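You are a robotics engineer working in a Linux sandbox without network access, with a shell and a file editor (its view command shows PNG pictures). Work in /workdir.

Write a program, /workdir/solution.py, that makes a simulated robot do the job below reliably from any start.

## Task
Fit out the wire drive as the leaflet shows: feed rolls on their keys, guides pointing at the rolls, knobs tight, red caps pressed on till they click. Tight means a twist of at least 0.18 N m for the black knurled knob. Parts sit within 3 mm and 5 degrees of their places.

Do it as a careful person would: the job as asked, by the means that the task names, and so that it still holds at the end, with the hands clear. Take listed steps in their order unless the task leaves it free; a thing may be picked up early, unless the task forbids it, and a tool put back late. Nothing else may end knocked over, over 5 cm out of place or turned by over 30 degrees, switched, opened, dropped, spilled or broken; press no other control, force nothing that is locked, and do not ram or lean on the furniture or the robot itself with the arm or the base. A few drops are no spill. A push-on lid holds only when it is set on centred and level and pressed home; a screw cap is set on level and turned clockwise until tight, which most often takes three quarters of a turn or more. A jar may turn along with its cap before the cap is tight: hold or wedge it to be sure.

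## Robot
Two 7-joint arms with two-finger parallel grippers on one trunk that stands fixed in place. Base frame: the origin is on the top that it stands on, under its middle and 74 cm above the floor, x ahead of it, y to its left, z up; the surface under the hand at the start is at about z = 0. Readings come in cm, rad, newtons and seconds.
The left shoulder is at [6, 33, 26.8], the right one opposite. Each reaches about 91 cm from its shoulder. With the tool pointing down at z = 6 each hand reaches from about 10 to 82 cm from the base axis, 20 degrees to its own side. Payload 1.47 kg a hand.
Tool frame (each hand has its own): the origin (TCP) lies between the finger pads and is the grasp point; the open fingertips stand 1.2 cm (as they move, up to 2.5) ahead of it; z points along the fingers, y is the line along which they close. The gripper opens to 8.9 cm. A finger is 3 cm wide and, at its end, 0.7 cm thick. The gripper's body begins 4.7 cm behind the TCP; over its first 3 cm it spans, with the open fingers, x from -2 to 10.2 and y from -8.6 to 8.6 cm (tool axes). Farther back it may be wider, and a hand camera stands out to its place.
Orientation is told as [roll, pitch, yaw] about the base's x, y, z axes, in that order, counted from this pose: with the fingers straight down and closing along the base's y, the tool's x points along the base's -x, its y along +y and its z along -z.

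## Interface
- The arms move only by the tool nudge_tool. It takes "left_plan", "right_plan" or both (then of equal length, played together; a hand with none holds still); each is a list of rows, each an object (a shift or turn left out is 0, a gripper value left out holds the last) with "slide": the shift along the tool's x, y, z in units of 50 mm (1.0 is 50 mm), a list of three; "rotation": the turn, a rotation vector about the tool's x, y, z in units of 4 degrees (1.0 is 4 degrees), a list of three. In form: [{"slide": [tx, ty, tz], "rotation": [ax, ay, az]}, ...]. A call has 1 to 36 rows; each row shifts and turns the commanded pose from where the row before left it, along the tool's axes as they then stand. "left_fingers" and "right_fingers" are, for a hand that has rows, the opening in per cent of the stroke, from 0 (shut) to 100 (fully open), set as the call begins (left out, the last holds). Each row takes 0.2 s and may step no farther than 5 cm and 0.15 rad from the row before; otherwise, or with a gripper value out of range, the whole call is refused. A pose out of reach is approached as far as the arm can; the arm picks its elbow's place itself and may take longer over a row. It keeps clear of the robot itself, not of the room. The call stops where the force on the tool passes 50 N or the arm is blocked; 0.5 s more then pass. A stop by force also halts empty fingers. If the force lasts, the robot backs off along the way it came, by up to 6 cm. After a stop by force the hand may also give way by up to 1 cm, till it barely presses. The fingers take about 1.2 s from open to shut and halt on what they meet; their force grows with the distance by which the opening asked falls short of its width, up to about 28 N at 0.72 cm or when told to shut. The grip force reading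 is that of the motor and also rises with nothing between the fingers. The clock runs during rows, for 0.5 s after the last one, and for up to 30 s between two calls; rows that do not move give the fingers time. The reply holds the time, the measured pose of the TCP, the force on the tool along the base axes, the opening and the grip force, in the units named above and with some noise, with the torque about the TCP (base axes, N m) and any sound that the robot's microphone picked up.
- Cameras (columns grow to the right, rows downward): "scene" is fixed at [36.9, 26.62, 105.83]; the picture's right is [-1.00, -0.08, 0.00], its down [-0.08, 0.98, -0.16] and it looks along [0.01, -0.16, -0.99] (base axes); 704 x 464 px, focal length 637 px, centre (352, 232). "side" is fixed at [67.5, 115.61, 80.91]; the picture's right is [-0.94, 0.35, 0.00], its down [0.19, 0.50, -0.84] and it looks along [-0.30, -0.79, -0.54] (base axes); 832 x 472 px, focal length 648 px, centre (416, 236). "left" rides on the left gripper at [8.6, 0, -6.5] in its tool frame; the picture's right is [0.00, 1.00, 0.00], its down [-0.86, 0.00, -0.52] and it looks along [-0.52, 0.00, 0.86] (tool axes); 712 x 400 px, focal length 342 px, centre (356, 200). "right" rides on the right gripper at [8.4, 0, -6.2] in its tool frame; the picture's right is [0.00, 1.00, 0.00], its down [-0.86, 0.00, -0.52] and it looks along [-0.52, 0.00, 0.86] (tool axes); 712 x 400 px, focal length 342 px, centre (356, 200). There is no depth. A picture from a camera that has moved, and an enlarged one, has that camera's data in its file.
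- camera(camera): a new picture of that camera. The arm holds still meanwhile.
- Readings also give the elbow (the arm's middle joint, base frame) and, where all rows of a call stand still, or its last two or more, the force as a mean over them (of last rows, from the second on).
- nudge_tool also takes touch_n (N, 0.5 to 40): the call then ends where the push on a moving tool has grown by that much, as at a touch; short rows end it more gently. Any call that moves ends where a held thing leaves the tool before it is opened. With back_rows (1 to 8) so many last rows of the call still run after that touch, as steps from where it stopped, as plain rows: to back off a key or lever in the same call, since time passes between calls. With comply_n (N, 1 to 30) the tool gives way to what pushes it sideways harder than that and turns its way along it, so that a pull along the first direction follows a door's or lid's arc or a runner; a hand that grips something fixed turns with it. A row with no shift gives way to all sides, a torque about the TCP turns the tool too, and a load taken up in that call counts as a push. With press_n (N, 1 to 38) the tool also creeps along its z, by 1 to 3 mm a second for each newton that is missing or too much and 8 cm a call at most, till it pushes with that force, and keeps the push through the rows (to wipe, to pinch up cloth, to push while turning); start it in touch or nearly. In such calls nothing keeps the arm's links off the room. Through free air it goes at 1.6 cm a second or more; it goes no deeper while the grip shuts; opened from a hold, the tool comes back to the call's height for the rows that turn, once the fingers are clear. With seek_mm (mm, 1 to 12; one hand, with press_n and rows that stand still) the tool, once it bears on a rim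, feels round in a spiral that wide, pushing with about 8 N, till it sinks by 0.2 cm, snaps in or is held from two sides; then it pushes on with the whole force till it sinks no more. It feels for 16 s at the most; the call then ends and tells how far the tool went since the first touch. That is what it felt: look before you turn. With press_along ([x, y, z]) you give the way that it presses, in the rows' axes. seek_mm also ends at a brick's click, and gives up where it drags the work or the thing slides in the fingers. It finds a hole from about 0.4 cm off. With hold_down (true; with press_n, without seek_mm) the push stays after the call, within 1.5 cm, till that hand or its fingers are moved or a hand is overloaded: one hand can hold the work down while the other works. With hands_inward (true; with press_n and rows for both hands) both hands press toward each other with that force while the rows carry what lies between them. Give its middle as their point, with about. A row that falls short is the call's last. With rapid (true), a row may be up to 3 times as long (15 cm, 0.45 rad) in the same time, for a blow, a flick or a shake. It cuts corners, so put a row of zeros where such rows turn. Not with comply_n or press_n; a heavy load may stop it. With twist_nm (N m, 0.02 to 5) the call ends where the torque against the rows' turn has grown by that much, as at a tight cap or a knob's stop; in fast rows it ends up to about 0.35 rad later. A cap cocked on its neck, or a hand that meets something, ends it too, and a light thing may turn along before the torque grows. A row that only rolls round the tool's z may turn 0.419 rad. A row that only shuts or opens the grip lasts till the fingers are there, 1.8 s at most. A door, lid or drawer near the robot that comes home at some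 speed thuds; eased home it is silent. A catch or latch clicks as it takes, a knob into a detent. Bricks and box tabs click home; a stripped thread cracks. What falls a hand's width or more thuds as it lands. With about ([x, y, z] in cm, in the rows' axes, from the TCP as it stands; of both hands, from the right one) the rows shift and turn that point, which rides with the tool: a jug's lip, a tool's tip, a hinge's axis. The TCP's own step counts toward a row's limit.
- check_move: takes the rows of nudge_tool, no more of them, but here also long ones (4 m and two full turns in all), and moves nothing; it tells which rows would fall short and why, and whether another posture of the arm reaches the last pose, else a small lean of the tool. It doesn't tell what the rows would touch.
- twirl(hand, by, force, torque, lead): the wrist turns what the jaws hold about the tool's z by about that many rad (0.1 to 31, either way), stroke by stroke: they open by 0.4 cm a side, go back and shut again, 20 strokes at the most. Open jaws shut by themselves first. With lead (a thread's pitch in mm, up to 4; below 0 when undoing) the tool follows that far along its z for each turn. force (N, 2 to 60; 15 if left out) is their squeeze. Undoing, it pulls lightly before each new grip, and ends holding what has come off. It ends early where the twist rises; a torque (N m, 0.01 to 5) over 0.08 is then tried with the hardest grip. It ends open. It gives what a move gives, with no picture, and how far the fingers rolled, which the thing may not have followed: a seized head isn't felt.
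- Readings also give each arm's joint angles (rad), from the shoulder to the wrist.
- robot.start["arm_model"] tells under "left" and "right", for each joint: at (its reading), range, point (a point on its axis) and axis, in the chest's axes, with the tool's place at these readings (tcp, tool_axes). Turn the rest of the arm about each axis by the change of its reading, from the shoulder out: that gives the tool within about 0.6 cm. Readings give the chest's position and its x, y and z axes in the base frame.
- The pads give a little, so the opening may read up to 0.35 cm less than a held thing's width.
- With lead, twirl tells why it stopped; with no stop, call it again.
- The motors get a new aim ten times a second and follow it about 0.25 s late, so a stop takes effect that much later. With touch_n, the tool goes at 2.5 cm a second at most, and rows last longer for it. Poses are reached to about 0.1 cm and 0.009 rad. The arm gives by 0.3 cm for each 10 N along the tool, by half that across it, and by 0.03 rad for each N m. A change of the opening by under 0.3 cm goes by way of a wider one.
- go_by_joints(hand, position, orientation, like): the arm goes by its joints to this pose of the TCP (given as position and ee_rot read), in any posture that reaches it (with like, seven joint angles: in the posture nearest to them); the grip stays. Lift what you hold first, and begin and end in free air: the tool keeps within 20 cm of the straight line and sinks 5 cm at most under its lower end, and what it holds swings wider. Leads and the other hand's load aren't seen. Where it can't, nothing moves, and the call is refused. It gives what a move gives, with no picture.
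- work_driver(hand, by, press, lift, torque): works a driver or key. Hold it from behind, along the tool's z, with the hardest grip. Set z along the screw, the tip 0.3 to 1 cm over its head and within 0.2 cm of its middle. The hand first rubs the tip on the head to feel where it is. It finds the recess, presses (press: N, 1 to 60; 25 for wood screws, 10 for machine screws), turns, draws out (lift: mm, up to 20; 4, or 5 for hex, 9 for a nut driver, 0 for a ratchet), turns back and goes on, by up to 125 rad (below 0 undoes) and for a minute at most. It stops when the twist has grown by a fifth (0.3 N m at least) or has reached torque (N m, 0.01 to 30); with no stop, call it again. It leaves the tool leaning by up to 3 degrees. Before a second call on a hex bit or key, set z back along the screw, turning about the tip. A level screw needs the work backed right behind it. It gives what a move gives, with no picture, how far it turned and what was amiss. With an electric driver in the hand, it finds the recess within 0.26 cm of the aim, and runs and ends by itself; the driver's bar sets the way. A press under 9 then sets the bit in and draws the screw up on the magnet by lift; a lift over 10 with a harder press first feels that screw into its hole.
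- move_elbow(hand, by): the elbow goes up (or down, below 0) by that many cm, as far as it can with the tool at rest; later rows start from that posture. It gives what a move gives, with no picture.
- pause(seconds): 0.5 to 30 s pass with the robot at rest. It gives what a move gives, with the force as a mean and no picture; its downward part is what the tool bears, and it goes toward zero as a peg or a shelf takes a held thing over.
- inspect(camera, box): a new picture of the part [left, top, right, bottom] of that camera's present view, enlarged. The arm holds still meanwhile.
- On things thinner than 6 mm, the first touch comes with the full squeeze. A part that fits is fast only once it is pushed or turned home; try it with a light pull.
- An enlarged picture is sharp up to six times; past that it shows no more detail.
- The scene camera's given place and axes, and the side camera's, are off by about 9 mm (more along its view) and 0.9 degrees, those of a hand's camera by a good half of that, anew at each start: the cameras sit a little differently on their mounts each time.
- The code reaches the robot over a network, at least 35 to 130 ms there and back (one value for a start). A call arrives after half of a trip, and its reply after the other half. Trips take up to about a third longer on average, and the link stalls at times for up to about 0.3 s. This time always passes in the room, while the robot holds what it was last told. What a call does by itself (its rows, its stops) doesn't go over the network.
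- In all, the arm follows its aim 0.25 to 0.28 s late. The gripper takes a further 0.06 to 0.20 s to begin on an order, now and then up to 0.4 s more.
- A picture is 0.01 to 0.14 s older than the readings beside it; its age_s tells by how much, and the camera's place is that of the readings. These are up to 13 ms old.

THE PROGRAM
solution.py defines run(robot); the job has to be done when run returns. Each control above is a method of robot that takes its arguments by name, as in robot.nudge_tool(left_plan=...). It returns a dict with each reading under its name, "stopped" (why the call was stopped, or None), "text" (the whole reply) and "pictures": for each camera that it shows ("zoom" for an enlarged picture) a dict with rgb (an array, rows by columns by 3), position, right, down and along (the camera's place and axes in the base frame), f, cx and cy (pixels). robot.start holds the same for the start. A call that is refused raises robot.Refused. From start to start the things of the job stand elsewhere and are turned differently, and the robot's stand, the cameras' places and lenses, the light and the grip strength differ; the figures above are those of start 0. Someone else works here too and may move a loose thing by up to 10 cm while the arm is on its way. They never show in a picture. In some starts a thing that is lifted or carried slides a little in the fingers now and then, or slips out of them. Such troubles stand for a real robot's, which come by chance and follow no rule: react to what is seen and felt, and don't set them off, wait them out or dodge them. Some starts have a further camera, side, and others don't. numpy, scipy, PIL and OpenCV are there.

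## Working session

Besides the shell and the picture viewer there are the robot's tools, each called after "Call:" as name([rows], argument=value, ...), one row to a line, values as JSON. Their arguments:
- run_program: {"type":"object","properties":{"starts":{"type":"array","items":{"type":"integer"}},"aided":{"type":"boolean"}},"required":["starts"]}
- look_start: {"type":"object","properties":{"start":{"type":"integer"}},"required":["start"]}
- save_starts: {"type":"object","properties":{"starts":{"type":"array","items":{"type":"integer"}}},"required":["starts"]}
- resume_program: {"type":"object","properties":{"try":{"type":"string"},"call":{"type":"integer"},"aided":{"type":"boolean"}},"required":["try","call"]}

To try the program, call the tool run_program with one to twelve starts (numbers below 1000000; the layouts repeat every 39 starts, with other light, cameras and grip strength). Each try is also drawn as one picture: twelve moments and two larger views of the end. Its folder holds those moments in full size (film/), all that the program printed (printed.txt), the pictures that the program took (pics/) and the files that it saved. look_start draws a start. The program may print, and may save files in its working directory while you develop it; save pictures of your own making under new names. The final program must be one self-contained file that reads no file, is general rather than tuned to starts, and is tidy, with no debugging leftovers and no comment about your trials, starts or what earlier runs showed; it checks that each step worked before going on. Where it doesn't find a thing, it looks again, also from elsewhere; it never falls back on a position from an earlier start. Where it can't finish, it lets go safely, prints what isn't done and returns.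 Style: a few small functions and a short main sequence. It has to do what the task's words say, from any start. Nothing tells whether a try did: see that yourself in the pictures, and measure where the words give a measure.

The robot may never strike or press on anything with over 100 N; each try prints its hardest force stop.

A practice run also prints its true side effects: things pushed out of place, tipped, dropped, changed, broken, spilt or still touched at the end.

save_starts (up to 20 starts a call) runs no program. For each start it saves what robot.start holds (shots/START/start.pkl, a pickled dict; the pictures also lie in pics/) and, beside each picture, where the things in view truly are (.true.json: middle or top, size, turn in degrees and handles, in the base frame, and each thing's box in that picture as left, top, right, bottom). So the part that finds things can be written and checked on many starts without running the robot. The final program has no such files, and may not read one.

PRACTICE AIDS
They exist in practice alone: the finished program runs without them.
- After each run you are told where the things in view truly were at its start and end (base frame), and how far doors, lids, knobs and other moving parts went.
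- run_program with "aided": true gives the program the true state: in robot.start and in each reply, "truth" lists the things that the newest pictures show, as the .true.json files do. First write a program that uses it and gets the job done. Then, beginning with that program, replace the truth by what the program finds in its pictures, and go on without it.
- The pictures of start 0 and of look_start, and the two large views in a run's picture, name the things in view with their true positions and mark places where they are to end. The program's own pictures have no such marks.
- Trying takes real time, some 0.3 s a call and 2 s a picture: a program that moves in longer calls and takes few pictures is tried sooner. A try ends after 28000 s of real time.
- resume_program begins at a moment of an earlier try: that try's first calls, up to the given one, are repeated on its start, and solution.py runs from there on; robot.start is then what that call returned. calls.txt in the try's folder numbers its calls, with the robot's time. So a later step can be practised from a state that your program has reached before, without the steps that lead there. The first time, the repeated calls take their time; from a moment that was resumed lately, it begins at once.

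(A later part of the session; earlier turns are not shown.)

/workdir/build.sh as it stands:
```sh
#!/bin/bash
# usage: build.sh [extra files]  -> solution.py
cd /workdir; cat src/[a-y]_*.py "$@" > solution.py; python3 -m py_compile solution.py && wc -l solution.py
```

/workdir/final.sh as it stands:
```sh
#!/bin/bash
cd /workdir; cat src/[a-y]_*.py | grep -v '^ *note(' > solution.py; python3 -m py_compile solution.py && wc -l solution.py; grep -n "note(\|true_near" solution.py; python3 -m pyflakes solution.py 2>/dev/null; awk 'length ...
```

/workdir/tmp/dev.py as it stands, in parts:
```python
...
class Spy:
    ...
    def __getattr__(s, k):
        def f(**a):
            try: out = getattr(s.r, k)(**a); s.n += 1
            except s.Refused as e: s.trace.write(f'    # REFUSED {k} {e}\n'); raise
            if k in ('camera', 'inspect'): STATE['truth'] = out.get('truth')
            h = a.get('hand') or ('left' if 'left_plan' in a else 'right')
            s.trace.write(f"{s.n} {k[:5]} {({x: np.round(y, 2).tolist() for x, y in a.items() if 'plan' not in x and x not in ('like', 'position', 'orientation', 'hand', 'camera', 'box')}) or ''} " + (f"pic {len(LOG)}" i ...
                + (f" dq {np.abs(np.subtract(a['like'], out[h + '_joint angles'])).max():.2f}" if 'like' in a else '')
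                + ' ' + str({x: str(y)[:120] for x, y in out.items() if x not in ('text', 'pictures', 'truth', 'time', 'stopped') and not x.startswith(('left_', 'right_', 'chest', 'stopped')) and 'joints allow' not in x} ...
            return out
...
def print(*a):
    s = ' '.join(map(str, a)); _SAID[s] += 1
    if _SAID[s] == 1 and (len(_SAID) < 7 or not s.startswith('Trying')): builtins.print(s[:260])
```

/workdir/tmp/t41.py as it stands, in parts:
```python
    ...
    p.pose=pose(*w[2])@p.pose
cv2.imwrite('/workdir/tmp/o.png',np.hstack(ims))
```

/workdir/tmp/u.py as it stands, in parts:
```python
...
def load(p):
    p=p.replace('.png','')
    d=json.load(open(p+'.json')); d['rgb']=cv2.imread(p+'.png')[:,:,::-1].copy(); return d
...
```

Call:
run_program(starts=[1024,1025,1026,1027,1028,1029,1030,1031,1032,1033,1034,1035])

```text
start 1024: the program ran to its end; ended at 935 s after 432 calls; force stops 0; side effects: none; picture: runs/036_start1024/film.png
truly, at the start (base frame, cm): silver feed roll middle [18.7, -19.5, 0.6], turned 122.0 degrees; black pressure roll middle [33.9, -11.6, 0.6], turned -73.0 degrees; silver feed roll middle [9.1, -17.5, 0.6], turned -107.0 degrees; black pressure roll middle [10.0, -8.7, 0.6], turned 32.0 degrees; yellow bridge middle [25.3, 0.4, 0.5], turned 119.0 degrees; green inlet guide middle [49.4, -29.8, 2.0], turned 45.0 degrees; white double guide middle [66.4, -29.5, 1.8], turned 16.0 degrees; brass outlet guide middle [54.4, -25.5, 1.8], turned 51.0 degrees; black knurled knob middle [34.5, -50.4, 1.3], turned -173.0 degrees; red axle cap middle [32.0, -42.7, 0.8], turned 67.0 degrees; black knurled knob middle [37.2, -56.4, 1.3], turned -22.0 degrees; red axle cap middle [43.4, -42.7, 0.8],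 turned 171.0 degrees; leaflet middle [48.5, 5.2, 13.3], turned -38.0 degrees
truly, at the end (base frame, cm): silver feed roll middle [33.9, -27.5, 8.7], turned -73.0 degrees; black pressure roll middle [36.6, -24.8, 8.7], turned -134.0 degrees; silver feed roll middle [29.1, -22.6, 8.7], turned -135.0 degrees; black pressure roll middle [31.8, -19.9, 8.7], turned 2.0 degrees; yellow bridge middle [34.2, -22.4, 9.8], turned 135.0 degrees; green inlet guide middle [27.7, -18.5, 8.6], turned -45.0 degrees; white double guide middle [32.9, -23.7, 8.6], turned -45.0 degrees; brass outlet guide middle [37.7, -28.5, 8.6], turned 135.0 degrees; black knurled knob middle [33.9, -27.4, 10.6], turned -176.0 degrees; red axle cap middle [31.8, -19.9, 11.1], turned 9.0 degrees; black knurled knob middle [29.1, -22.6, 10.6], turned -13.0 degrees; red axle cap middle [36.6, -24.8, 11.1], turned -159.0 degrees
Trying again: the fingers did not get the pressure roll.
The drive is fitted out.

start 1025: the program ran to its end; ended at 958 s after 425 calls; force stops 0; side effects: none; picture: runs/036_start1025/film.png
truly, at the start (base frame, cm): silver feed roll middle [38.1, 31.7, 0.6], turned -108.0 degrees; black pressure roll middle [47.6, 22.6, 0.6], turned 103.0 degrees; silver feed roll middle [52.0, 42.0, 0.6], turned 160.0 degrees; black pressure roll middle [47.1, 35.6, 0.6], turned -99.0 degrees; yellow bridge middle [61.8, 33.4, 0.5], turned -56.0 degrees; green inlet guide middle [26.8, 0.1, 2.0], turned -45.0 degrees; white double guide middle [35.3, -2.7, 1.8], turned 30.0 degrees; brass outlet guide middle [20.2, -7.7, 1.8], turned -24.0 degrees; black knurled knob middle [17.4, 27.5, 1.3], turned -101.0 degrees; red axle cap middle [23.5, 7.2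, 0.8], turned -33.0 degrees; black knurled knob middle [11.4, -2.0, 1.3], turned -132.0 degrees; red axle cap middle [16.0, -14.9, 0.8], turned -118.0 degrees; leaflet middle [54.6, -1.7, 13.3], turned -136.0 degrees
truly, at the end (base frame, cm): silver feed roll middle [33.9, 20.4, 8.7], turned 134.0 degrees; black pressure roll middle [31.8, 12.9, 8.7], turned 59.0 degrees; silver feed roll middle [29.1, 15.5, 8.7], turned -164.0 degrees; black pressure roll middle [36.6, 17.7, 8.7], turned -158.0 degrees; yellow bridge middle [34.2, 15.3, 9.8], turned -135.0 degrees; green inlet guide middle [38.1, 21.9, 8.6], turned -134.0 degrees; white double guide middle [32.9, 16.7, 8.6], turned 45.0 degrees; brass outlet guide middle [28.0, 11.8, 8.6], turned 45.0 degrees; black knurled knob middle [29.1, 15.6, 10.6], turned 64.0 degrees; red axle cap middle [31.8, 12.9, 11.1], turned 42.0 degrees; black knurled knob middle [33.9, 20.4, 10.6], turned -134.0 degrees; red axle cap middle [36.6, 17.7, 11.2], turned -28.0 degrees
The drive is fitted out.

start 1026: the program ran to its end; ended at 930 s after 419 calls; force stops 0; side effects: none; picture: runs/036_start1026/film.png
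truly, at the start (base frame, cm): silver feed roll middle [25.2, -11.5, 0.6], turned 70.0 degrees; black pressure roll middle [44.5, -6.3, 0.6], turned -51.0 degrees; silver feed roll middle [20.8, 0.4, 0.6], turned -107.0 degrees; black pressure roll middle [27.5, -1.9, 0.6], turned 92.0 degrees; yellow bridge middle [10.5, -19.4, 0.5], turned 39.0 degrees; green inlet guide middle [35.4, -39.8, 1.8], turned 3.0 degrees; white double guide middle [38.5, -45.0, 2.0], turned 0.0 degrees; brass outlet guide middle [40.4, -50.8, 1.8], turned 44.0 degrees; black knurled knob middle [22.5, -23.2, 1.3], turned 121.0 degrees; red axle cap middle [24.2, -41.3, 0.8], turned -67.0 degrees; black knurled knob middle [18.9, -41.9, 1.3], turned -83.0 degrees; red axle cap middle [33.3, -51.7, 0.8], turned -76.0 degrees; leaflet middle [61.0, -38.1, 13.3], turned -104.0 degrees
truly, at the end (base frame, cm): silver feed roll middle [29.6, -21.6, 8.7], turned 178.0 degrees; black pressure roll middle [33.4, -21.6, 8.7], turned -21.0 degrees; silver feed roll middle [29.6, -28.4, 8.7], turned -119.0 degrees; black pressure roll middle [33.4, -28.4, 8.7], turned 92.0 degrees; yellow bridge middle [33.4, -25.0, 9.8], turned -90.0 degrees; green inlet guide middle [31.5, -17.6, 8.6], turned -90.0 degrees; white double guide middle [31.5, -25.0, 8.6], turned 90.0 degrees; brass outlet guide middle [31.5, -31.8, 8.6], turned 90.0 degrees; black knurled knob middle [29.6, -21.6, 10.6], turned 68.0 degrees; red axle cap middle [33.4, -28.4, 11.1], turned 174.0 degrees; black knurled knob middle [29.6, -28.4, 10.6], turned 136.0 degrees; red axle cap middle [33.4, -21.6, 11.1], turned 13.0 degrees
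The drive is fitted out.

start 1027: the program ran to its end; ended at 1484 s after 718 calls; force stops 0; side effects: none; picture: runs/036_start1027/film.png
truly, at the start (base frame, cm): silver feed roll middle [9.9, -21.5, 0.6], turned -163.0 degrees; black pressure roll middle [38.9, -20.6, 0.6], turned -80.0 degrees; silver feed roll middle [6.8, -8.0, 0.6], turned 7.0 degrees; black pressure roll middle [36.1, -2.9, 0.6], turned -91.0 degrees; yellow bridge middle [27.2, 2.3, 0.5], turned -36.0 degrees; green inlet guide middle [37.3, -32.5, 1.8], turned 141.0 degrees; white double guide middle [34.7, -57.8, 1.8], turned -7.0 degrees; brass outlet guide middle [46.6, -51.1, 1.8], turned 148.0 degrees; black knurled knob middle [29.8, -42.6, 1.3], turned -44.0 degrees; red axle cap middle [22.2, -40.7, 0.8], turned 142.0 degrees; black knurled knob middle [12.1, -41.2, 1.3], turned -100.0 degrees; red axle cap middle [25.9, -59.9, 0.8], turned -132.0 degrees; leaflet middle [56.5, -25.4, 13.3], turned -100.0 degrees
truly, at the end (base frame, cm): silver feed roll middle [24.6, -28.4, 8.7], turned -121.0 degrees; black pressure roll middle [28.4, -21.6, 8.7], turned -154.0 degrees; silver feed roll middle [24.6, -21.6, 8.7], turned -180.0 degrees; black pressure roll middle [28.4, -28.4, 8.7], turned -105.0 degrees; yellow bridge middle [28.4, -25.0, 9.8], turned 91.0 degrees; green inlet guide middle [26.5, -17.6, 8.6], turned -90.0 degrees; white double guide middle [26.5, -25.0, 8.6], turned 90.0 degrees; brass outlet guide middle [26.5, -31.8, 8.6], turned 90.0 degrees; black knurled knob middle [24.6, -21.6, 10.6], turned 173.0 degrees; red axle cap middle [28.4, -28.4, 11.1], turned -173.0 degrees; black knurled knob middle [24.6, -28.4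, 10.6], turned -162.0 degrees; red axle cap middle [28.4, -21.6, 11.1], turned -12.0 degrees
Trying again: no white guide has been found.
The drive is fitted out.

start 1028: the program ran to its end; ended at 932 s after 413 calls; force stops 0; side effects: none; picture: runs/036_start1028/film.png
truly, at the start (base frame, cm): silver feed roll middle [20.0, -16.8, 0.6], turned -99.0 degrees; black pressure roll middle [15.7, 0.3, 0.6], turned -161.0 degrees; silver feed roll middle [9.7, -11.0, 0.6], turned 123.0 degrees; black pressure roll middle [4.6, 15.0, 0.6], turned 77.0 degrees; yellow bridge middle [28.9, 9.3, 0.5], turned 103.0 degrees; green inlet guide middle [40.5, -3.9, 1.8], turned -43.0 degrees; white double guide middle [45.4, -10.3, 1.8], turned 134.0 degrees; brass outlet guide middle [52.9, -26.9, 1.8], turned 3.0 degrees; black knurled knob middle [21.6, -32.2, 1.3], turned -137.0 degrees; red axle cap middle [26.5, -23.8, 0.8], turned -170.0 degrees; black knurled knob middle [28.8, -36.5, 1.3], turned 122.0 degrees; red axle cap middle [46.0, -25.7, 0.8], turned -123.0 degrees; leaflet middle [53.2, 7.1, 13.3], turned -48.0 degrees
truly, at the end (base frame, cm): silver feed roll middle [26.8, -13.3, 8.7], turned -75.0 degrees; black pressure roll middle [24.8, -5.8, 8.7], turned -59.0 degrees; silver feed roll middle [22.1, -8.5, 8.7], turned -136.0 degrees; black pressure roll middle [29.6, -10.6, 8.7], turned -178.0 degrees; yellow bridge middle [27.2, -8.2, 9.8], turned -45.0 degrees; green inlet guide middle [20.6, -4.4, 8.6], turned -45.0 degrees; white double guide middle [25.8, -9.6, 8.6], turned 135.0 degrees; brass outlet guide middle [30.6, -14.3, 8.6], turned 135.0 degrees; black knurled knob middle [22.1, -8.5, 10.6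], turned 26.0 degrees; red axle cap middle [29.6, -10.6, 11.1], turned 174.0 degrees; black knurled knob middle [26.9, -13.3, 10.6], turned 58.0 degrees; red axle cap middle [24.7, -5.8, 11.1], turned -3.0 degrees
The drive is fitted out.

start 1029: the program ran to its end; ended at 1041 s after 476 calls; force stops 0; side effects: none; picture: runs/036_start1029/film.png
truly, at the start (base frame, cm): silver feed roll middle [23.6, -15.1, 0.6], turned 42.0 degrees; black pressure roll middle [32.4, -1.8, 0.6], turned -87.0 degrees; silver feed roll middle [26.6, 6.3, 0.6], turned -76.0 degrees; black pressure roll middle [41.7, 17.5, 0.6], turned -129.0 degrees; yellow bridge middle [35.0, -7.3, 0.5], turned 6.0 degrees; green inlet guide middle [42.0, -30.9, 1.8], turned 80.0 degrees; white double guide middle [38.5, -40.0, 2.0], turned 0.0 degrees; brass outlet guide middle [43.1, -44.2, 1.8], turned -46.0 degrees; black knurled knob middle [18.5, -27.4, 1.3], turned -83.0 degrees; red axle cap middle [45.5, -24.1, 0.8], turned -37.0 degrees; black knurled knob middle [32.7, -48.0, 1.3], turned -19.0 degrees; red axle cap middle [21.4, -41.6, 0.8], turned 165.0 degrees; leaflet middle [58.6, -17.3, 13.3], turned -90.0 degrees
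truly, at the end (base frame, cm): silver feed roll middle [29.6, -23.4, 8.7], turned -119.0 degrees; black pressure roll middle [33.4, -16.6, 8.7], turned -128.0 degrees; silver feed roll middle [29.6, -16.6, 8.7], turned 179.0 degrees; black pressure roll middle [33.4, -23.4, 8.7], turned -158.0 degrees; yellow bridge middle [33.4, -20.0, 9.8], turned 90.0 degrees; green inlet guide middle [31.5, -12.6, 8.6], turned -90.0 degrees; white double guide middle [31.5, -20.0, 8.6], turned 90.0 degrees; brass outlet guide middle [31.5, -26.8, 8.6], turned 90.0 degrees; black knurled knob middle [29.6, -23.4, 10.6], turned 96.0 degrees; red axle cap middle [33.4, -23.4, 11.1], turned 9.0 degrees; black knurled knob middle [29.6, -16.6, 10.6], turned -24.0 degrees; red axle cap middle [33.4, -16.6, 11.1], turned -121.0 degrees
Trying again: the right arm did not arrive (stopped (right hand): the held thing left the tool; the commanded pose is now the measured one).
Trying again: the right arm did not arrive (stopped (right hand): the held thing left the tool; the commanded pose is now the measured one).
Trying again: the left arm did not arrive (stopped (left hand): the held thing left the tool; the commanded pose is now the measured one).
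The drive is fitted out.

start 1030: the program ran to its end; ended at 1380 s after 901 calls; force stops 0; side effects: none; picture: runs/036_start1030/film.png
truly, at the start (base frame, cm): silver feed roll middle [17.4, -8.7, 0.6], turned -128.0 degrees; black pressure roll middle [20.0, -15.6, 0.6], turned -38.0 degrees; silver feed roll middle [7.7, -4.1, 0.6], turned 12.0 degrees; black pressure roll middle [23.2, -4.0, 0.6], turned -34.0 degrees; yellow bridge middle [23.5, -31.0, 0.5], turned -26.0 degrees; green inlet guide middle [48.2, -17.4, 1.8], turned 94.0 degrees; white double guide middle [51.3, -38.4, 1.8], turned 23.0 degrees; brass outlet guide middle [64.7, -40.0, 1.8], turned 20.0 degrees; black knurled knob middle [35.1, -43.1, 1.3], turned -56.0 degrees; red axle cap middle [51.1, -26.4, 0.8], turned -69.0 degrees; black knurled knob middle [43.3, -51.0, 1.3], turned -69.0 degrees; red axle cap middle [59.6, -30.2, 0.8], turned -22.0 degrees; leaflet middle [52.7, -1.8, 13.3], turned -44.0 degrees
truly, at the end (base frame, cm): silver feed roll middle [33.4, -5.4, 0.6], turned -67.0 degrees; black pressure roll middle [20.0, -15.6, 0.6], turned -38.0 degrees; silver feed roll middle [29.1, -22.7, 8.7], turned -134.0 degrees; black pressure roll middle [23.2, -4.0, 0.6], turned -34.0 degrees; yellow bridge middle [23.5, -31.0, 0.5], turned -26.0 degrees; green inlet guide middle [48.2, -17.4, 1.8], turned 94.0 degrees; white double guide middle [51.3, -38.4, 1.8], turned 23.0 degrees; brass outlet guide middle [64.7, -40.0, 1.8], turned 20.0 degrees; black knurled knob middle [35.1, -43.1, 1.3], turned -56.0 degrees; red axle cap middle [51.1, -26.4, 0.8], turned -69.0 degrees; black knurled knob middle [43.3, -51.0, 1.3], turned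 -69.0 degrees; red axle cap middle [59.6, -30.2, 0.8], turned -22.0 degrees
Trying again: the fingers did not get the feed roll.
Trying again: the right arm did not arrive (stopped (right hand): the held thing left the tool; the commanded pose is now the measured one).
Trying again: the right arm did not arrive (stopped (right hand): the held thing left the tool; the commanded pose is now the measured one).
Trying again: the feed roll is not where it was seen.
Trying again: the feed roll lies where the hands cannot get at it.
Trying again: the fingers did not get the feed roll.
Trying again: the fingers did not get the feed roll.
Trying again: the fingers did not get the feed roll.
Trying again: the fingers did not get the feed roll.
Trying again: the fingers did not get the feed roll.
Trying again: the feed roll is not where it was seen.
Trying again: the feed roll is not where it was seen.
Trying again: the fingers did not get the feed roll.
Trying again: the feed roll is not where it was seen.
Stopped: the feed roll could not be fitted. Not fitted: feed roll, pressure roll, pressure roll, green guide, white guide, brass guide, knob, knob, bridge, cap, cap.

start 1031: the program ran to its end; ended at 1048 s after 474 calls; force stops 0; side effects: none; picture: runs/036_start1031/film.png
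truly, at the start (base frame, cm): silver feed roll middle [10.7, -23.1, 0.6], turned 9.0 degrees; black pressure roll middle [26.4, -4.9, 0.6], turned 8.0 degrees; silver feed roll middle [1.2, -16.3, 0.6], turned -67.0 degrees; black pressure roll middle [18.4, -14.5, 0.6], turned -80.0 degrees; yellow bridge middle [25.7, -33.4, 0.5], turned -112.0 degrees; green inlet guide middle [50.4, -26.0, 1.8], turned -66.0 degrees; white double guide middle [52.0, -32.9, 2.0], turned 45.0 degrees; brass outlet guide middle [63.8, -34.2, 1.8], turned 50.0 degrees; black knurled knob middle [40.4, -39.5, 1.3], turned -34.0 degrees; red axle cap middle [32.3, -36.3, 0.8], turned 143.0 degrees; black knurled knob middle [42.4, -51.4, 1.3], turned 92.0 degrees; red axle cap middle [50.5, -40.5, 0.8], turned -106.0 degrees; leaflet middle [43.7, 2.6, 13.3], turned -37.0 degrees
truly, at the end (base frame, cm): silver feed roll middle [33.9, -27.5, 8.7], turned -74.0 degrees; black pressure roll middle [36.6, -24.8, 8.7], turned 24.0 degrees; silver feed roll middle [29.1, -22.6, 8.7], turned -135.0 degrees; black pressure roll middle [31.8, -20.0, 8.7], turned 28.0 degrees; yellow bridge middle [34.2, -22.4, 9.8], turned -45.0 degrees; green inlet guide middle [27.6, -18.4, 8.6], turned -45.0 degrees; white double guide middle [32.9, -23.7, 8.6], turned 135.0 degrees; brass outlet guide middle [37.7, -28.5, 8.6], turned 135.0 degrees; black knurled knob middle [33.9, -27.4, 10.6], turned -66.0 degrees; red axle cap middle [36.6, -24.8, 11.1], turned 172.0 degrees; black knurled knob middle [29.1, -22.6, 10.6], turned 102.0 degrees; red axle cap middle [31.8, -19.9, 11.1], turned -61.0 degrees
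The drive is fitted out.

start 1032: the program ran to its end; ended at 1014 s after 445 calls; force stops 0; side effects: none; picture: runs/036_start1032/film.png
truly, at the start (base frame, cm): silver feed roll middle [18.8, 40.1, 0.6], turned -161.0 degrees; black pressure roll middle [42.5, 21.2, 0.6], turned -77.0 degrees; silver feed roll middle [42.1, 44.2, 0.6], turned -123.0 degrees; black pressure roll middle [54.8, 35.5, 0.6], turned 38.0 degrees; yellow bridge middle [15.9, 30.5, 0.5], turned -119.0 degrees; green inlet guide middle [27.8, 10.2, 1.8], turned 48.0 degrees; white double guide middle [31.5, -4.4, 1.8], turned 100.0 degrees; brass outlet guide middle [21.6, 1.1, 2.0], turned -45.0 degrees; black knurled knob middle [17.7, 23.8, 1.3], turned -179.0 degrees; red axle cap middle [32.3, 6.3, 0.8], turned -145.0 degrees; black knurled knob middle [8.4, 13.5, 1.3], turned 16.0 degrees; red axle cap middle [23.1, 13.8, 0.8], turned 9.0 degrees; leaflet middle [57.6, 10.4, 13.3], turned -129.0 degrees
truly, at the end (base frame, cm): silver feed roll middle [29.1, 22.6, 8.7], turned -165.0 degrees; black pressure roll middle [31.8, 20.0, 8.7], turned -107.0 degrees; silver feed roll middle [33.9, 27.4, 8.7], turned 134.0 degrees; black pressure roll middle [36.6, 24.7, 8.7], turned 31.0 degrees; yellow bridge middle [34.2, 22.4, 9.8], turned -135.0 degrees; green inlet guide middle [38.1, 29.0, 8.6], turned -135.0 degrees; white double guide middle [32.9, 23.7, 8.6], turned -135.0 degrees; brass outlet guide middle [28.1, 18.9, 8.6], turned 45.0 degrees; black knurled knob middle [33.9, 27.4, 10.6], turned 10.0 degrees; red axle cap middle [36.6, 24.8, 11.1], turned -24.0 degrees; black knurled knob middle [29.1, 22.6, 10.6], turned 159.0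 degrees; red axle cap middle [31.8, 20.0, 11.1], turned 103.0 degrees
Trying again: the left arm did not arrive (stopped (left hand): the held thing left the tool; the commanded pose is now the measured one).
The drive is fitted out.

start 1033: the program ran to its end; ended at 1065 s after 489 calls; force stops 0; side effects: none; picture: runs/036_start1033/film.png
truly, at the start (base frame, cm): silver feed roll middle [18.1, -30.6, 0.6], turned 4.0 degrees; black pressure roll middle [28.1, -6.9, 0.6], turned -82.0 degrees; silver feed roll middle [12.0, -9.7, 0.6], turned -21.0 degrees; black pressure roll middle [15.4, 2.5, 0.6], turned 176.0 degrees; yellow bridge middle [-1.9, -15.8, 0.5], turned 62.0 degrees; green inlet guide middle [47.1, -36.4, 1.8], turned 172.0 degrees; white double guide middle [52.0, -32.9, 2.0], turned 45.0 degrees; brass outlet guide middle [53.4, -46.7, 1.8], turned 15.0 degrees; black knurled knob middle [23.1, -24.5, 1.3], turned 111.0 degrees; red axle cap middle [43.7, -24.0, 0.8], turned -53.0 degrees; black knurled knob middle [23.5, -49.7, 1.3], turned -44.0 degrees; red axle cap middle [58.8, -37.6, 0.8], turned -46.0 degrees; leaflet middle [46.9, 3.4, 13.3], turned -49.0 degrees
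truly, at the end (base frame, cm): silver feed roll middle [33.9, -27.4, 8.7], turned -73.0 degrees; black pressure roll middle [31.8, -20.0, 8.7], turned -172.0 degrees; silver feed roll middle [29.1, -22.7, 8.7], turned -136.0 degrees; black pressure roll middle [36.6, -24.8, 8.7], turned 87.0 degrees; yellow bridge middle [34.2, -22.4, 9.8], turned 135.0 degrees; green inlet guide middle [27.6, -18.5, 8.6], turned -45.0 degrees; white double guide middle [32.9, -23.7, 8.6], turned 135.0 degrees; brass outlet guide middle [37.7, -28.5, 8.6], turned 135.0 degrees; black knurled knob middle [33.9, -27.4, 10.6], turned 166.0 degrees; red axle cap middle [31.8, -19.9, 11.1], turned -110.0 degrees; black knurled knob middle [29.1, -22.6, 10.6], turned -47.0 degrees; red axle cap middle [36.6, -24.8, 11.1], turned -1.0 degrees
Trying again: the feed roll is not where it was seen.
Trying again: the left hand did not arrive (stopped in row 2 (left hand): the held thing left the tool; the commanded pose is now the measured one).
The drive is fitted out.

start 1034: the program ran to its end; ended at 968 s after 407 calls; force stops 0; side effects: none; picture: runs/036_start1034/film.png
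truly, at the start (base frame, cm): silver feed roll middle [27.4, -25.0, 0.6], turned 111.0 degrees; black pressure roll middle [28.2, -2.2, 0.6], turned 112.0 degrees; silver feed roll middle [16.5, -23.0, 0.6], turned -19.0 degrees; black pressure roll middle [20.5, 3.4, 0.6], turned -41.0 degrees; yellow bridge middle [7.5, -10.8, 0.5], turned -68.0 degrees; green inlet guide middle [45.4, -14.1, 1.8], turned -120.0 degrees; white double guide middle [52.0, -25.8, 2.0], turned 45.0 degrees; brass outlet guide middle [62.4, -30.6, 1.8], turned -61.0 degrees; black knurled knob middle [31.7, -32.9, 1.3], turned 140.0 degrees; red axle cap middle [50.5, -17.4, 0.8], turned -149.0 degrees; black knurled knob middle [41.0, -42.2, 1.3], turned 83.0 degrees; red axle cap middle [42.8, -35.3, 0.8], turned -81.0 degrees; leaflet middle [56.2, 1.5, 13.3], turned -48.0 degrees
truly, at the end (base frame, cm): silver feed roll middle [29.1, -15.6, 8.7], turned -136.0 degrees; black pressure roll middle [31.8, -12.9, 8.7], turned 53.0 degrees; silver feed roll middle [33.9, -20.4, 8.7], turned -77.0 degrees; black pressure roll middle [36.6, -17.7, 8.7], turned -41.0 degrees; yellow bridge middle [34.2, -15.3, 9.8], turned -45.0 degrees; green inlet guide middle [27.6, -11.4, 8.6], turned -45.0 degrees; white double guide middle [32.9, -16.6, 8.6], turned 135.0 degrees; brass outlet guide middle [37.7, -21.5, 8.6], turned 135.0 degrees; black knurled knob middle [33.9, -20.4, 10.6], turned 138.0 degrees; red axle cap middle [36.6, -17.7, 11.1], turned -179.0 degrees; black knurled knob middle [29.1, -15.6, 10.6], turned 94.0 degrees; red axle cap middle [31.8, -12.9, 11.1], turned -6.0 degrees
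Trying again: there is no clear way for the left arm.
The drive is fitted out.

start 1035: the program ran to its end; ended at 960 s after 452 calls; force stops 0; side effects: none; picture: runs/036_start1035/film.png
truly, at the start (base frame, cm): silver feed roll middle [32.6, -2.0, 0.6], turned 161.0 degrees; black pressure roll middle [44.1, -19.4, 0.6], turned -126.0 degrees; silver feed roll middle [16.7, -1.9, 0.6], turned 35.0 degrees; black pressure roll middle [29.0, -9.9, 0.6], turned -17.0 degrees; yellow bridge middle [42.0, -4.4, 0.5], turned -53.0 degrees; green inlet guide middle [42.2, -40.1, 1.8], turned 162.0 degrees; white double guide middle [42.7, -52.6, 1.8], turned 58.0 degrees; brass outlet guide middle [35.7, -49.1, 1.8], turned -15.0 degrees; black knurled knob middle [24.0, -27.9, 1.3], turned -10.0 degrees; red axle cap middle [21.3, -32.4, 0.8], turned -23.0 degrees; black knurled knob middle [15.3, -49.8, 1.3], turned 78.0 degrees; red axle cap middle [26.4, -44.7, 0.8], turned -20.0 degrees
truly, at the end (base frame, cm): silver feed roll middle [29.6, -28.4, 8.7], turned -119.0 degrees; black pressure roll middle [33.4, -28.4, 8.7], turned -31.0 degrees; silver feed roll middle [29.6, -21.6, 8.7], turned 180.0 degrees; black pressure roll middle [33.4, -21.6, 8.7], turned 74.0 degrees; yellow bridge middle [33.4, -25.0, 9.8], turned -90.0 degrees; green inlet guide middle [31.5, -17.6, 8.6], turned -90.0 degrees; white double guide middle [31.5, -25.0, 8.6], turned 90.0 degrees; brass outlet guide middle [31.5, -31.8, 8.6], turned 90.0 degrees; black knurled knob middle [29.6, -28.4, 10.6], turned -162.0 degrees; red axle cap middle [33.4, -28.4, 11.1], turned -128.0 degrees; black knurled knob middle [29.6, -21.6, 10.6],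 turned -44.0 degrees; red axle cap middle [33.4, -21.6, 11.1], turned -180.0 degrees
Trying again: the fingers did not get the cap.
The drive is fitted out.
```

View /workdir/runs/036_start1030/film.png

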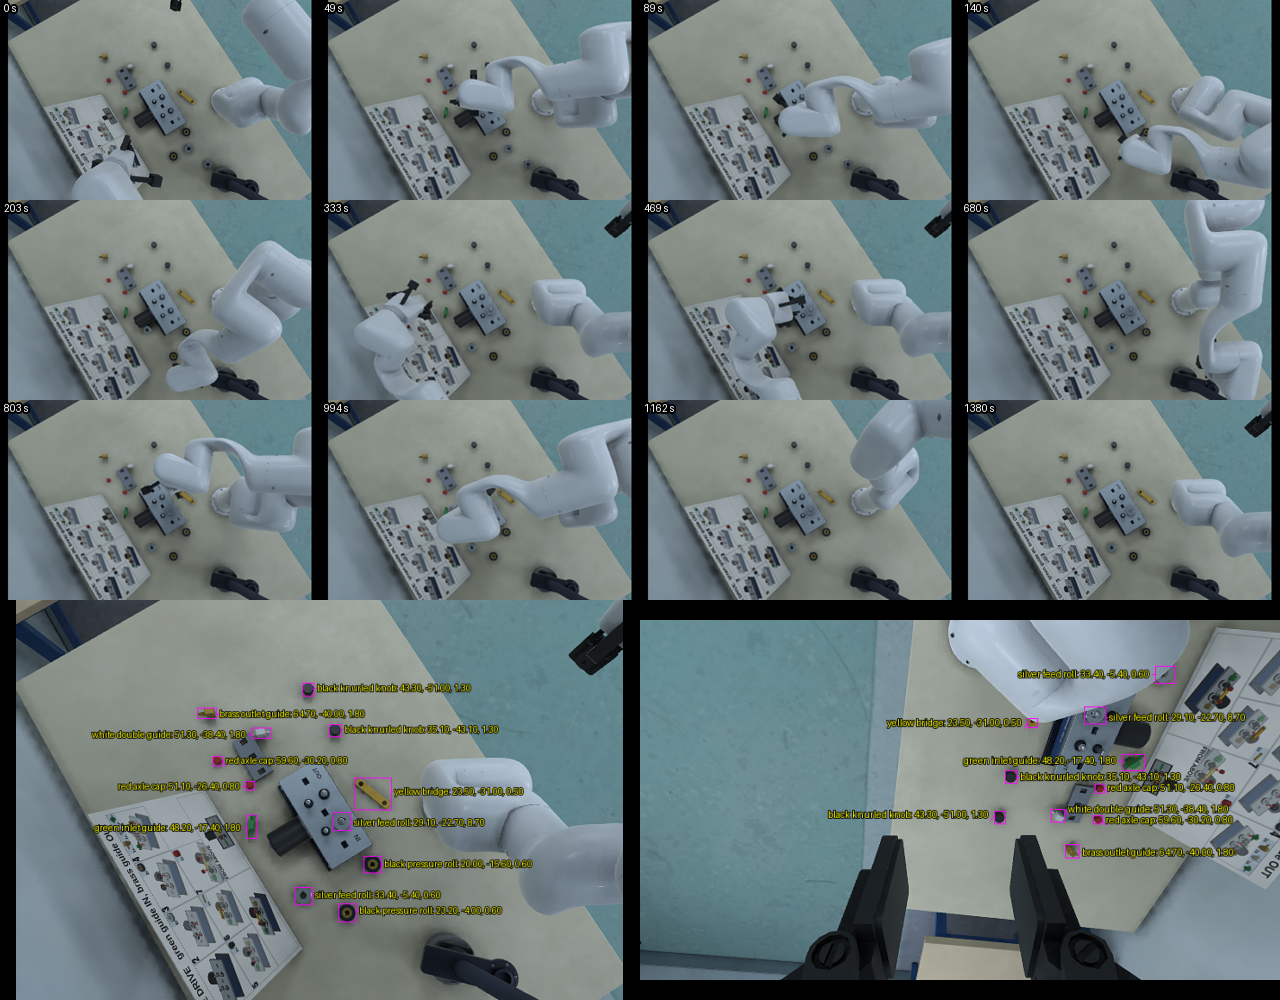

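```bash
cd /workdir; ./build.sh tmp/dev.py; python3 - <<'E'
import glob,cv2,os,numpy as np,json
fs=sorted(glob.glob('runs/036_start1030/pics/*.png'),key=lambda f:int(os.path.basename(f).split('_')[0]))
ims=[];P=np.array([33.4,-5.4,.6])
for f in fs:
    n=int(os.path.basename(f).split('_')[0]); j=json.load(open(f[:-4]+'.json'))
    d=P-j['position']; z=d@j['along']; u=j['cx']+j['f']*(d@j['right'])/z; v=j['cy']+j['f']*(d@j['down'])/z
    im=cv2.imread(f); h,w=im.shape[:2]
    if n>190 and z>0 and 0<u<w and 0<v<h:
        s=j['f']/z; M=np.array([[20/s,0,100-u*20/s],[0,20/s,100-v*20/s]]); c=cv2.warpAffine(im,M,(200,200)); cv2.putText(c,os.path.basename(f)[:-4],(2,12),0,.45,(0,0,255)); ims.append(c)
print(len(ims)); ims=(ims+[ims[0]*0]*30)[:30]
cv2.imwrite('tmp/o.png',np.vstack([np.hstack(ims[i:i+6]) for i in range(0,30,6)]))
E
```

```text
1837 solution.py
69
```

View /workdir/tmp/o.png

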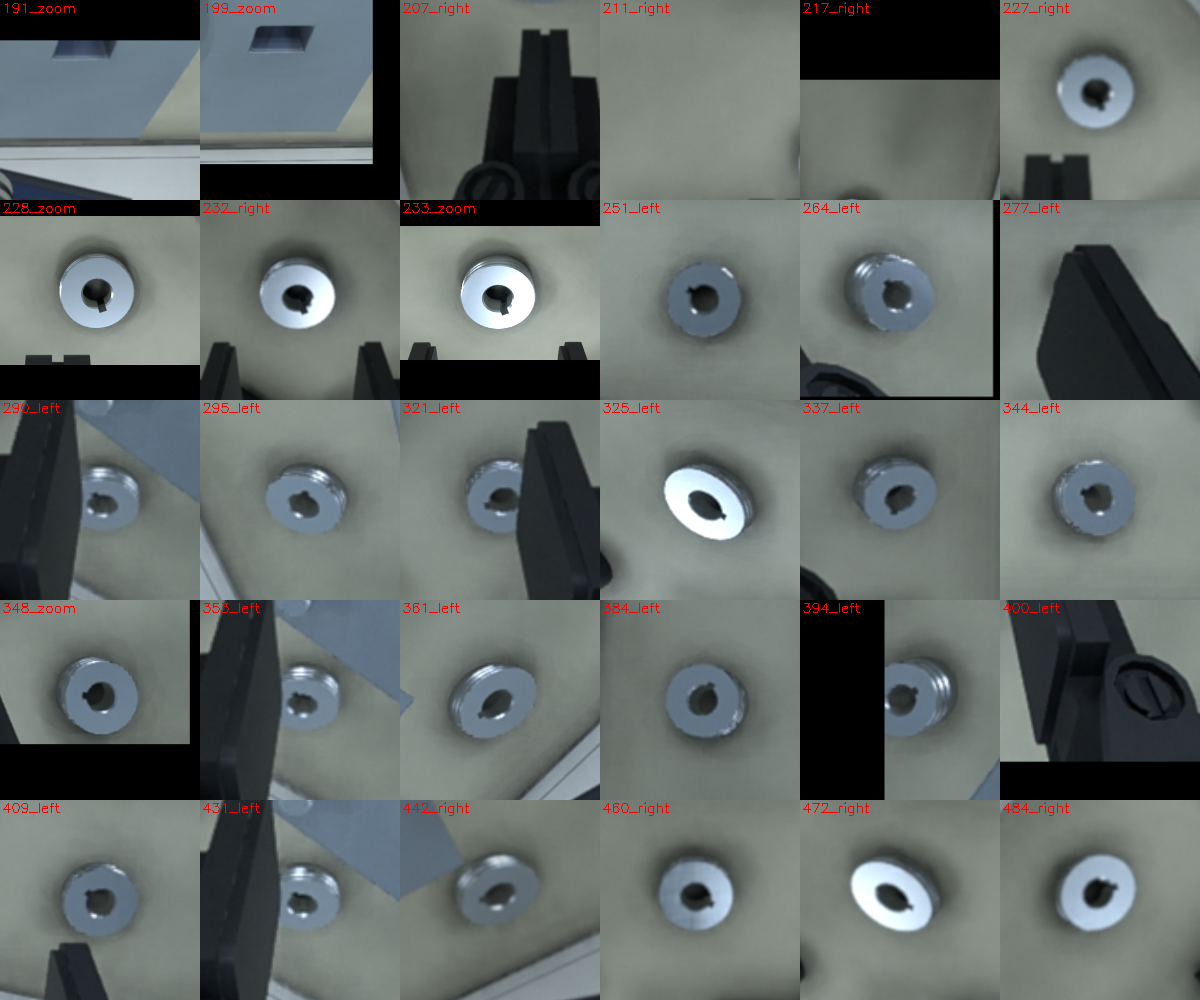

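Call:
run_program(starts=[1030,1027], aided=true)

```text
start 1030: the program ran to its end; ended at 990 s after 433 calls; force stops 0; side effects: none; picture: runs/037_start1030/film.png
truly, at the start (base frame, cm): silver feed roll middle [17.4, -8.7, 0.6], turned -128.0 degrees; black pressure roll middle [20.0, -15.6, 0.6], turned -38.0 degrees; silver feed roll middle [7.7, -4.1, 0.6], turned 12.0 degrees; black pressure roll middle [23.2, -4.0, 0.6], turned -34.0 degrees; yellow bridge middle [23.5, -31.0, 0.5], turned -26.0 degrees; green inlet guide middle [48.2, -17.4, 1.8], turned 94.0 degrees; white double guide middle [51.3, -38.4, 1.8], turned 23.0 degrees; brass outlet guide middle [64.7, -40.0, 1.8], turned 20.0 degrees; black knurled knob middle [35.1, -43.1, 1.3], turned -56.0 degrees; red axle cap middle [51.1, -26.4, 0.8], turned -69.0 degrees; black knurled knob middle [43.3, -51.0, 1.3], turned -69.0 degrees; red axle cap middle [59.6, -30.2, 0.8], turned -22.0 degrees; leaflet middle [52.7, -1.8, 13.3], turned -44.0 degrees
truly, at the end (base frame, cm): silver feed roll middle [29.1, -22.7, 8.7], turned -135.0 degrees; black pressure roll middle [36.6, -24.8, 8.7], turned 23.0 degrees; silver feed roll middle [34.0, -27.4, 8.7], turned -74.0 degrees; black pressure roll middle [31.8, -19.9, 8.7], turned -121.0 degrees; yellow bridge middle [34.2, -22.4, 9.8], turned 135.0 degrees; green inlet guide middle [27.6, -18.5, 8.6], turned -45.0 degrees; white double guide middle [32.9, -23.7, 8.6], turned 135.0 degrees; brass outlet guide middle [37.7, -28.5, 8.6], turned 135.0 degrees; black knurled knob middle [29.1, -22.6, 10.6], turned -59.0 degrees; red axle cap middle [31.8, -19.9, 11.1], turned -54.0 degrees; black knurled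 knob middle [33.9, -27.4, 10.6], turned -85.0 degrees; red axle cap middle [36.6, -24.8, 11.1], turned -7.0 degrees
The drive is fitted out.
cpu 52 pictures 96 calls 431

start 1027: the program ran to its end; ended at 1219 s after 549 calls; force stops 0; side effects: none; picture: runs/037_start1027/film.png
truly, at the start (base frame, cm): silver feed roll middle [9.9, -21.5, 0.6], turned -163.0 degrees; black pressure roll middle [38.9, -20.6, 0.6], turned -80.0 degrees; silver feed roll middle [6.8, -8.0, 0.6], turned 7.0 degrees; black pressure roll middle [36.1, -2.9, 0.6], turned -91.0 degrees; yellow bridge middle [27.2, 2.3, 0.5], turned -36.0 degrees; green inlet guide middle [37.3, -32.5, 1.8], turned 141.0 degrees; white double guide middle [34.7, -57.8, 1.8], turned -7.0 degrees; brass outlet guide middle [46.6, -51.1, 1.8], turned 148.0 degrees; black knurled knob middle [29.8, -42.6, 1.3], turned -44.0 degrees; red axle cap middle [22.2, -40.7, 0.8], turned 142.0 degrees; black knurled knob middle [12.1, -41.2, 1.3], turned -100.0 degrees; red axle cap middle [25.9, -59.9, 0.8], turned -132.0 degrees; leaflet middle [56.5, -25.4, 13.3], turned -100.0 degrees
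truly, at the end (base frame, cm): silver feed roll middle [24.6, -28.4, 8.7], turned -120.0 degrees; black pressure roll middle [28.4, -21.6, 8.7], turned -154.0 degrees; silver feed roll middle [24.6, -21.6, 8.7], turned 179.0 degrees; black pressure roll middle [28.4, -28.4, 8.7], turned -105.0 degrees; yellow bridge middle [28.4, -25.0, 9.8], turned 90.0 degrees; green inlet guide middle [26.5, -17.6, 8.6], turned -90.0 degrees; white double guide middle [26.5, -25.0, 8.6], turned 90.0 degrees; brass outlet guide middle [26.5, -31.8, 8.6], turned 90.0 degrees; black knurled knob middle [24.6, -21.6, 10.6], turned 174.0 degrees; red axle cap middle [28.4, -28.4, 11.1], turned -174.0 degrees; black knurled knob middle [24.6, -28.4, 10.6], turned -163.0 degrees; red axle cap middle [28.4, -21.6, 11.1], turned -13.0 degrees
solution.py:1790: UserWarning: Gimbal lock detected. Setting third angle to zero since it is not possible to uniquely determine all angles.
  t = STATE['spy'].trace; t.write('    # ' + ' '.join(str(six(x)) if getattr(x, 'shape', 0) == (4, 4) else f'{x:.3f}' if isinstance(x, (float, np.floating)) else str(x) for x in a).replace('np.float64', '') + '\n'); t.flush()
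The drive is fitted out.
cpu 121 pictures 115 calls 545
```

```bash
cd /workdir; ./final.sh; python3 - <<'E'
import glob,cv2,os,numpy as np,json
fs=sorted(glob.glob('runs/036_start1030/pics/*.png'),key=lambda f:int(os.path.basename(f).split('_')[0]))
ims=[]
print(' '.join(os.path.basename(f)[:5] for f in fs if int(os.path.basename(f).split('_')[0])>200))
for f in fs:
    n=int(os.path.basename(f).split('_')[0]); j=json.load(open(f[:-4]+'.json'))
    if n>205 and ('zoom' in f or 233<n<266):
        im=cv2.imread(f); h,w=im.shape[:2]
        r=np.array(j['along'])+(w/2-j['cx'])/j['f']*np.array(j['right'])+(h/2-j['cy'])/j['f']*np.array(j['down']); p=j['position']+r*(1-j['position'][2])/r[2]
        c=cv2.resize(im,(240,135),interpolation=cv2.INTER_AREA); cv2.putText(c,os.path.basename(f)[:-4]+f' {p[0]:.0f},{p[1]:.0f}',(2,12),0,.45,(0,0,255)); ims.append(c)
print(len(ims)); ims=(ims+[ims[0]*0]*40)[:40]
cv2.imwrite('tmp/o.png',np.vstack([np.hstack(ims[i:i+5]) for i in range(0,40,5)]))
E
```

```text
1758 solution.py
207_r 208_z 211_r 212_z 217_r 218_z 227_r 228_z 232_r 233_z 246_l 247_z 251_l 254_l 255_z 256_z 260_l 264_l 269_l 270_z 271_z 272_z 273_z 277_l 278_z 279_z 282_z 285_z 290_l 291_z 295_l 296_z 300_l 301_z 311_l 312_z 313_z 321_l 322_z 325_l 326_z 327_z 330_l 337_l 338_z 344_l 345_z 348_z 353_l 354_z 361_l 362_z 374_l 375_z 376_z 384_l 385_z 387_z 394_l 400_l 401_z 405_l 409_l 416_l 417_z 418_z 419_z 422_l 423_z 427_z 431_l 432_z 442_r 443_z 454_r 455_z 456_z 460_r 461_z 462_z 465_r 466_z 467_z 468_z 472_r 473_z 474_z 478_r 479_z 484_r 485_z 492_r 493_z 494_z 500_r 501_z 505_r 511_r 512_z 515_r 518_r 519_z 522_z 526_z 531_r 532_z 536_r 537_z 541_r 542_z 552_r 553_z 556_r 559_r 563_r 564_z 568_r 574_r 575_z 579_r 580_z 581_z 585_r 586_z 590_r 595_r 596_z 597_z 598_z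 604_r 605_z 615_r 616_z 617_z 623_z 628_r 629_z 633_r 634_z 638_r 639_z 649_r 650_z 653_r 654_z 655_z 658_r 659_z 662_r 663_z 666_r 669_r 670_z 675_r 680_r 685_r 686_z 693_r 694_z 698_r 701_r 702_z 706_z 712_r 713_z 717_r 718_z 724_r 725_z 728_r 729_z 733_r 734_z 737_r 738_z 741_r 742_z 751_r 752_z 753_z 761_r 762_z 766_r 767_z 768_z 771_r 776_r 781_r 782_z 783_z 789_r 790_z 798_r 799_z 805_r 806_z 807_z 808_z 809_z 813_r 814_z 818_r 822_r 831_r 832_z 840_r 841_z 845_r 848_r 853_r 854_z 855_z 863_r 864_z 865_z 866_z 875_r 881_r 885_z 890_r 891_z 895_r 896_z 904_r 905_z 909_r 910_z 913_r 914_z 917_r 921_r 922_z 923_z 927_r 932_r 933_z 934_z 937_r 938_z 939_z 943_r 947_r 951_r 952_z 959_r 960_z
135
```

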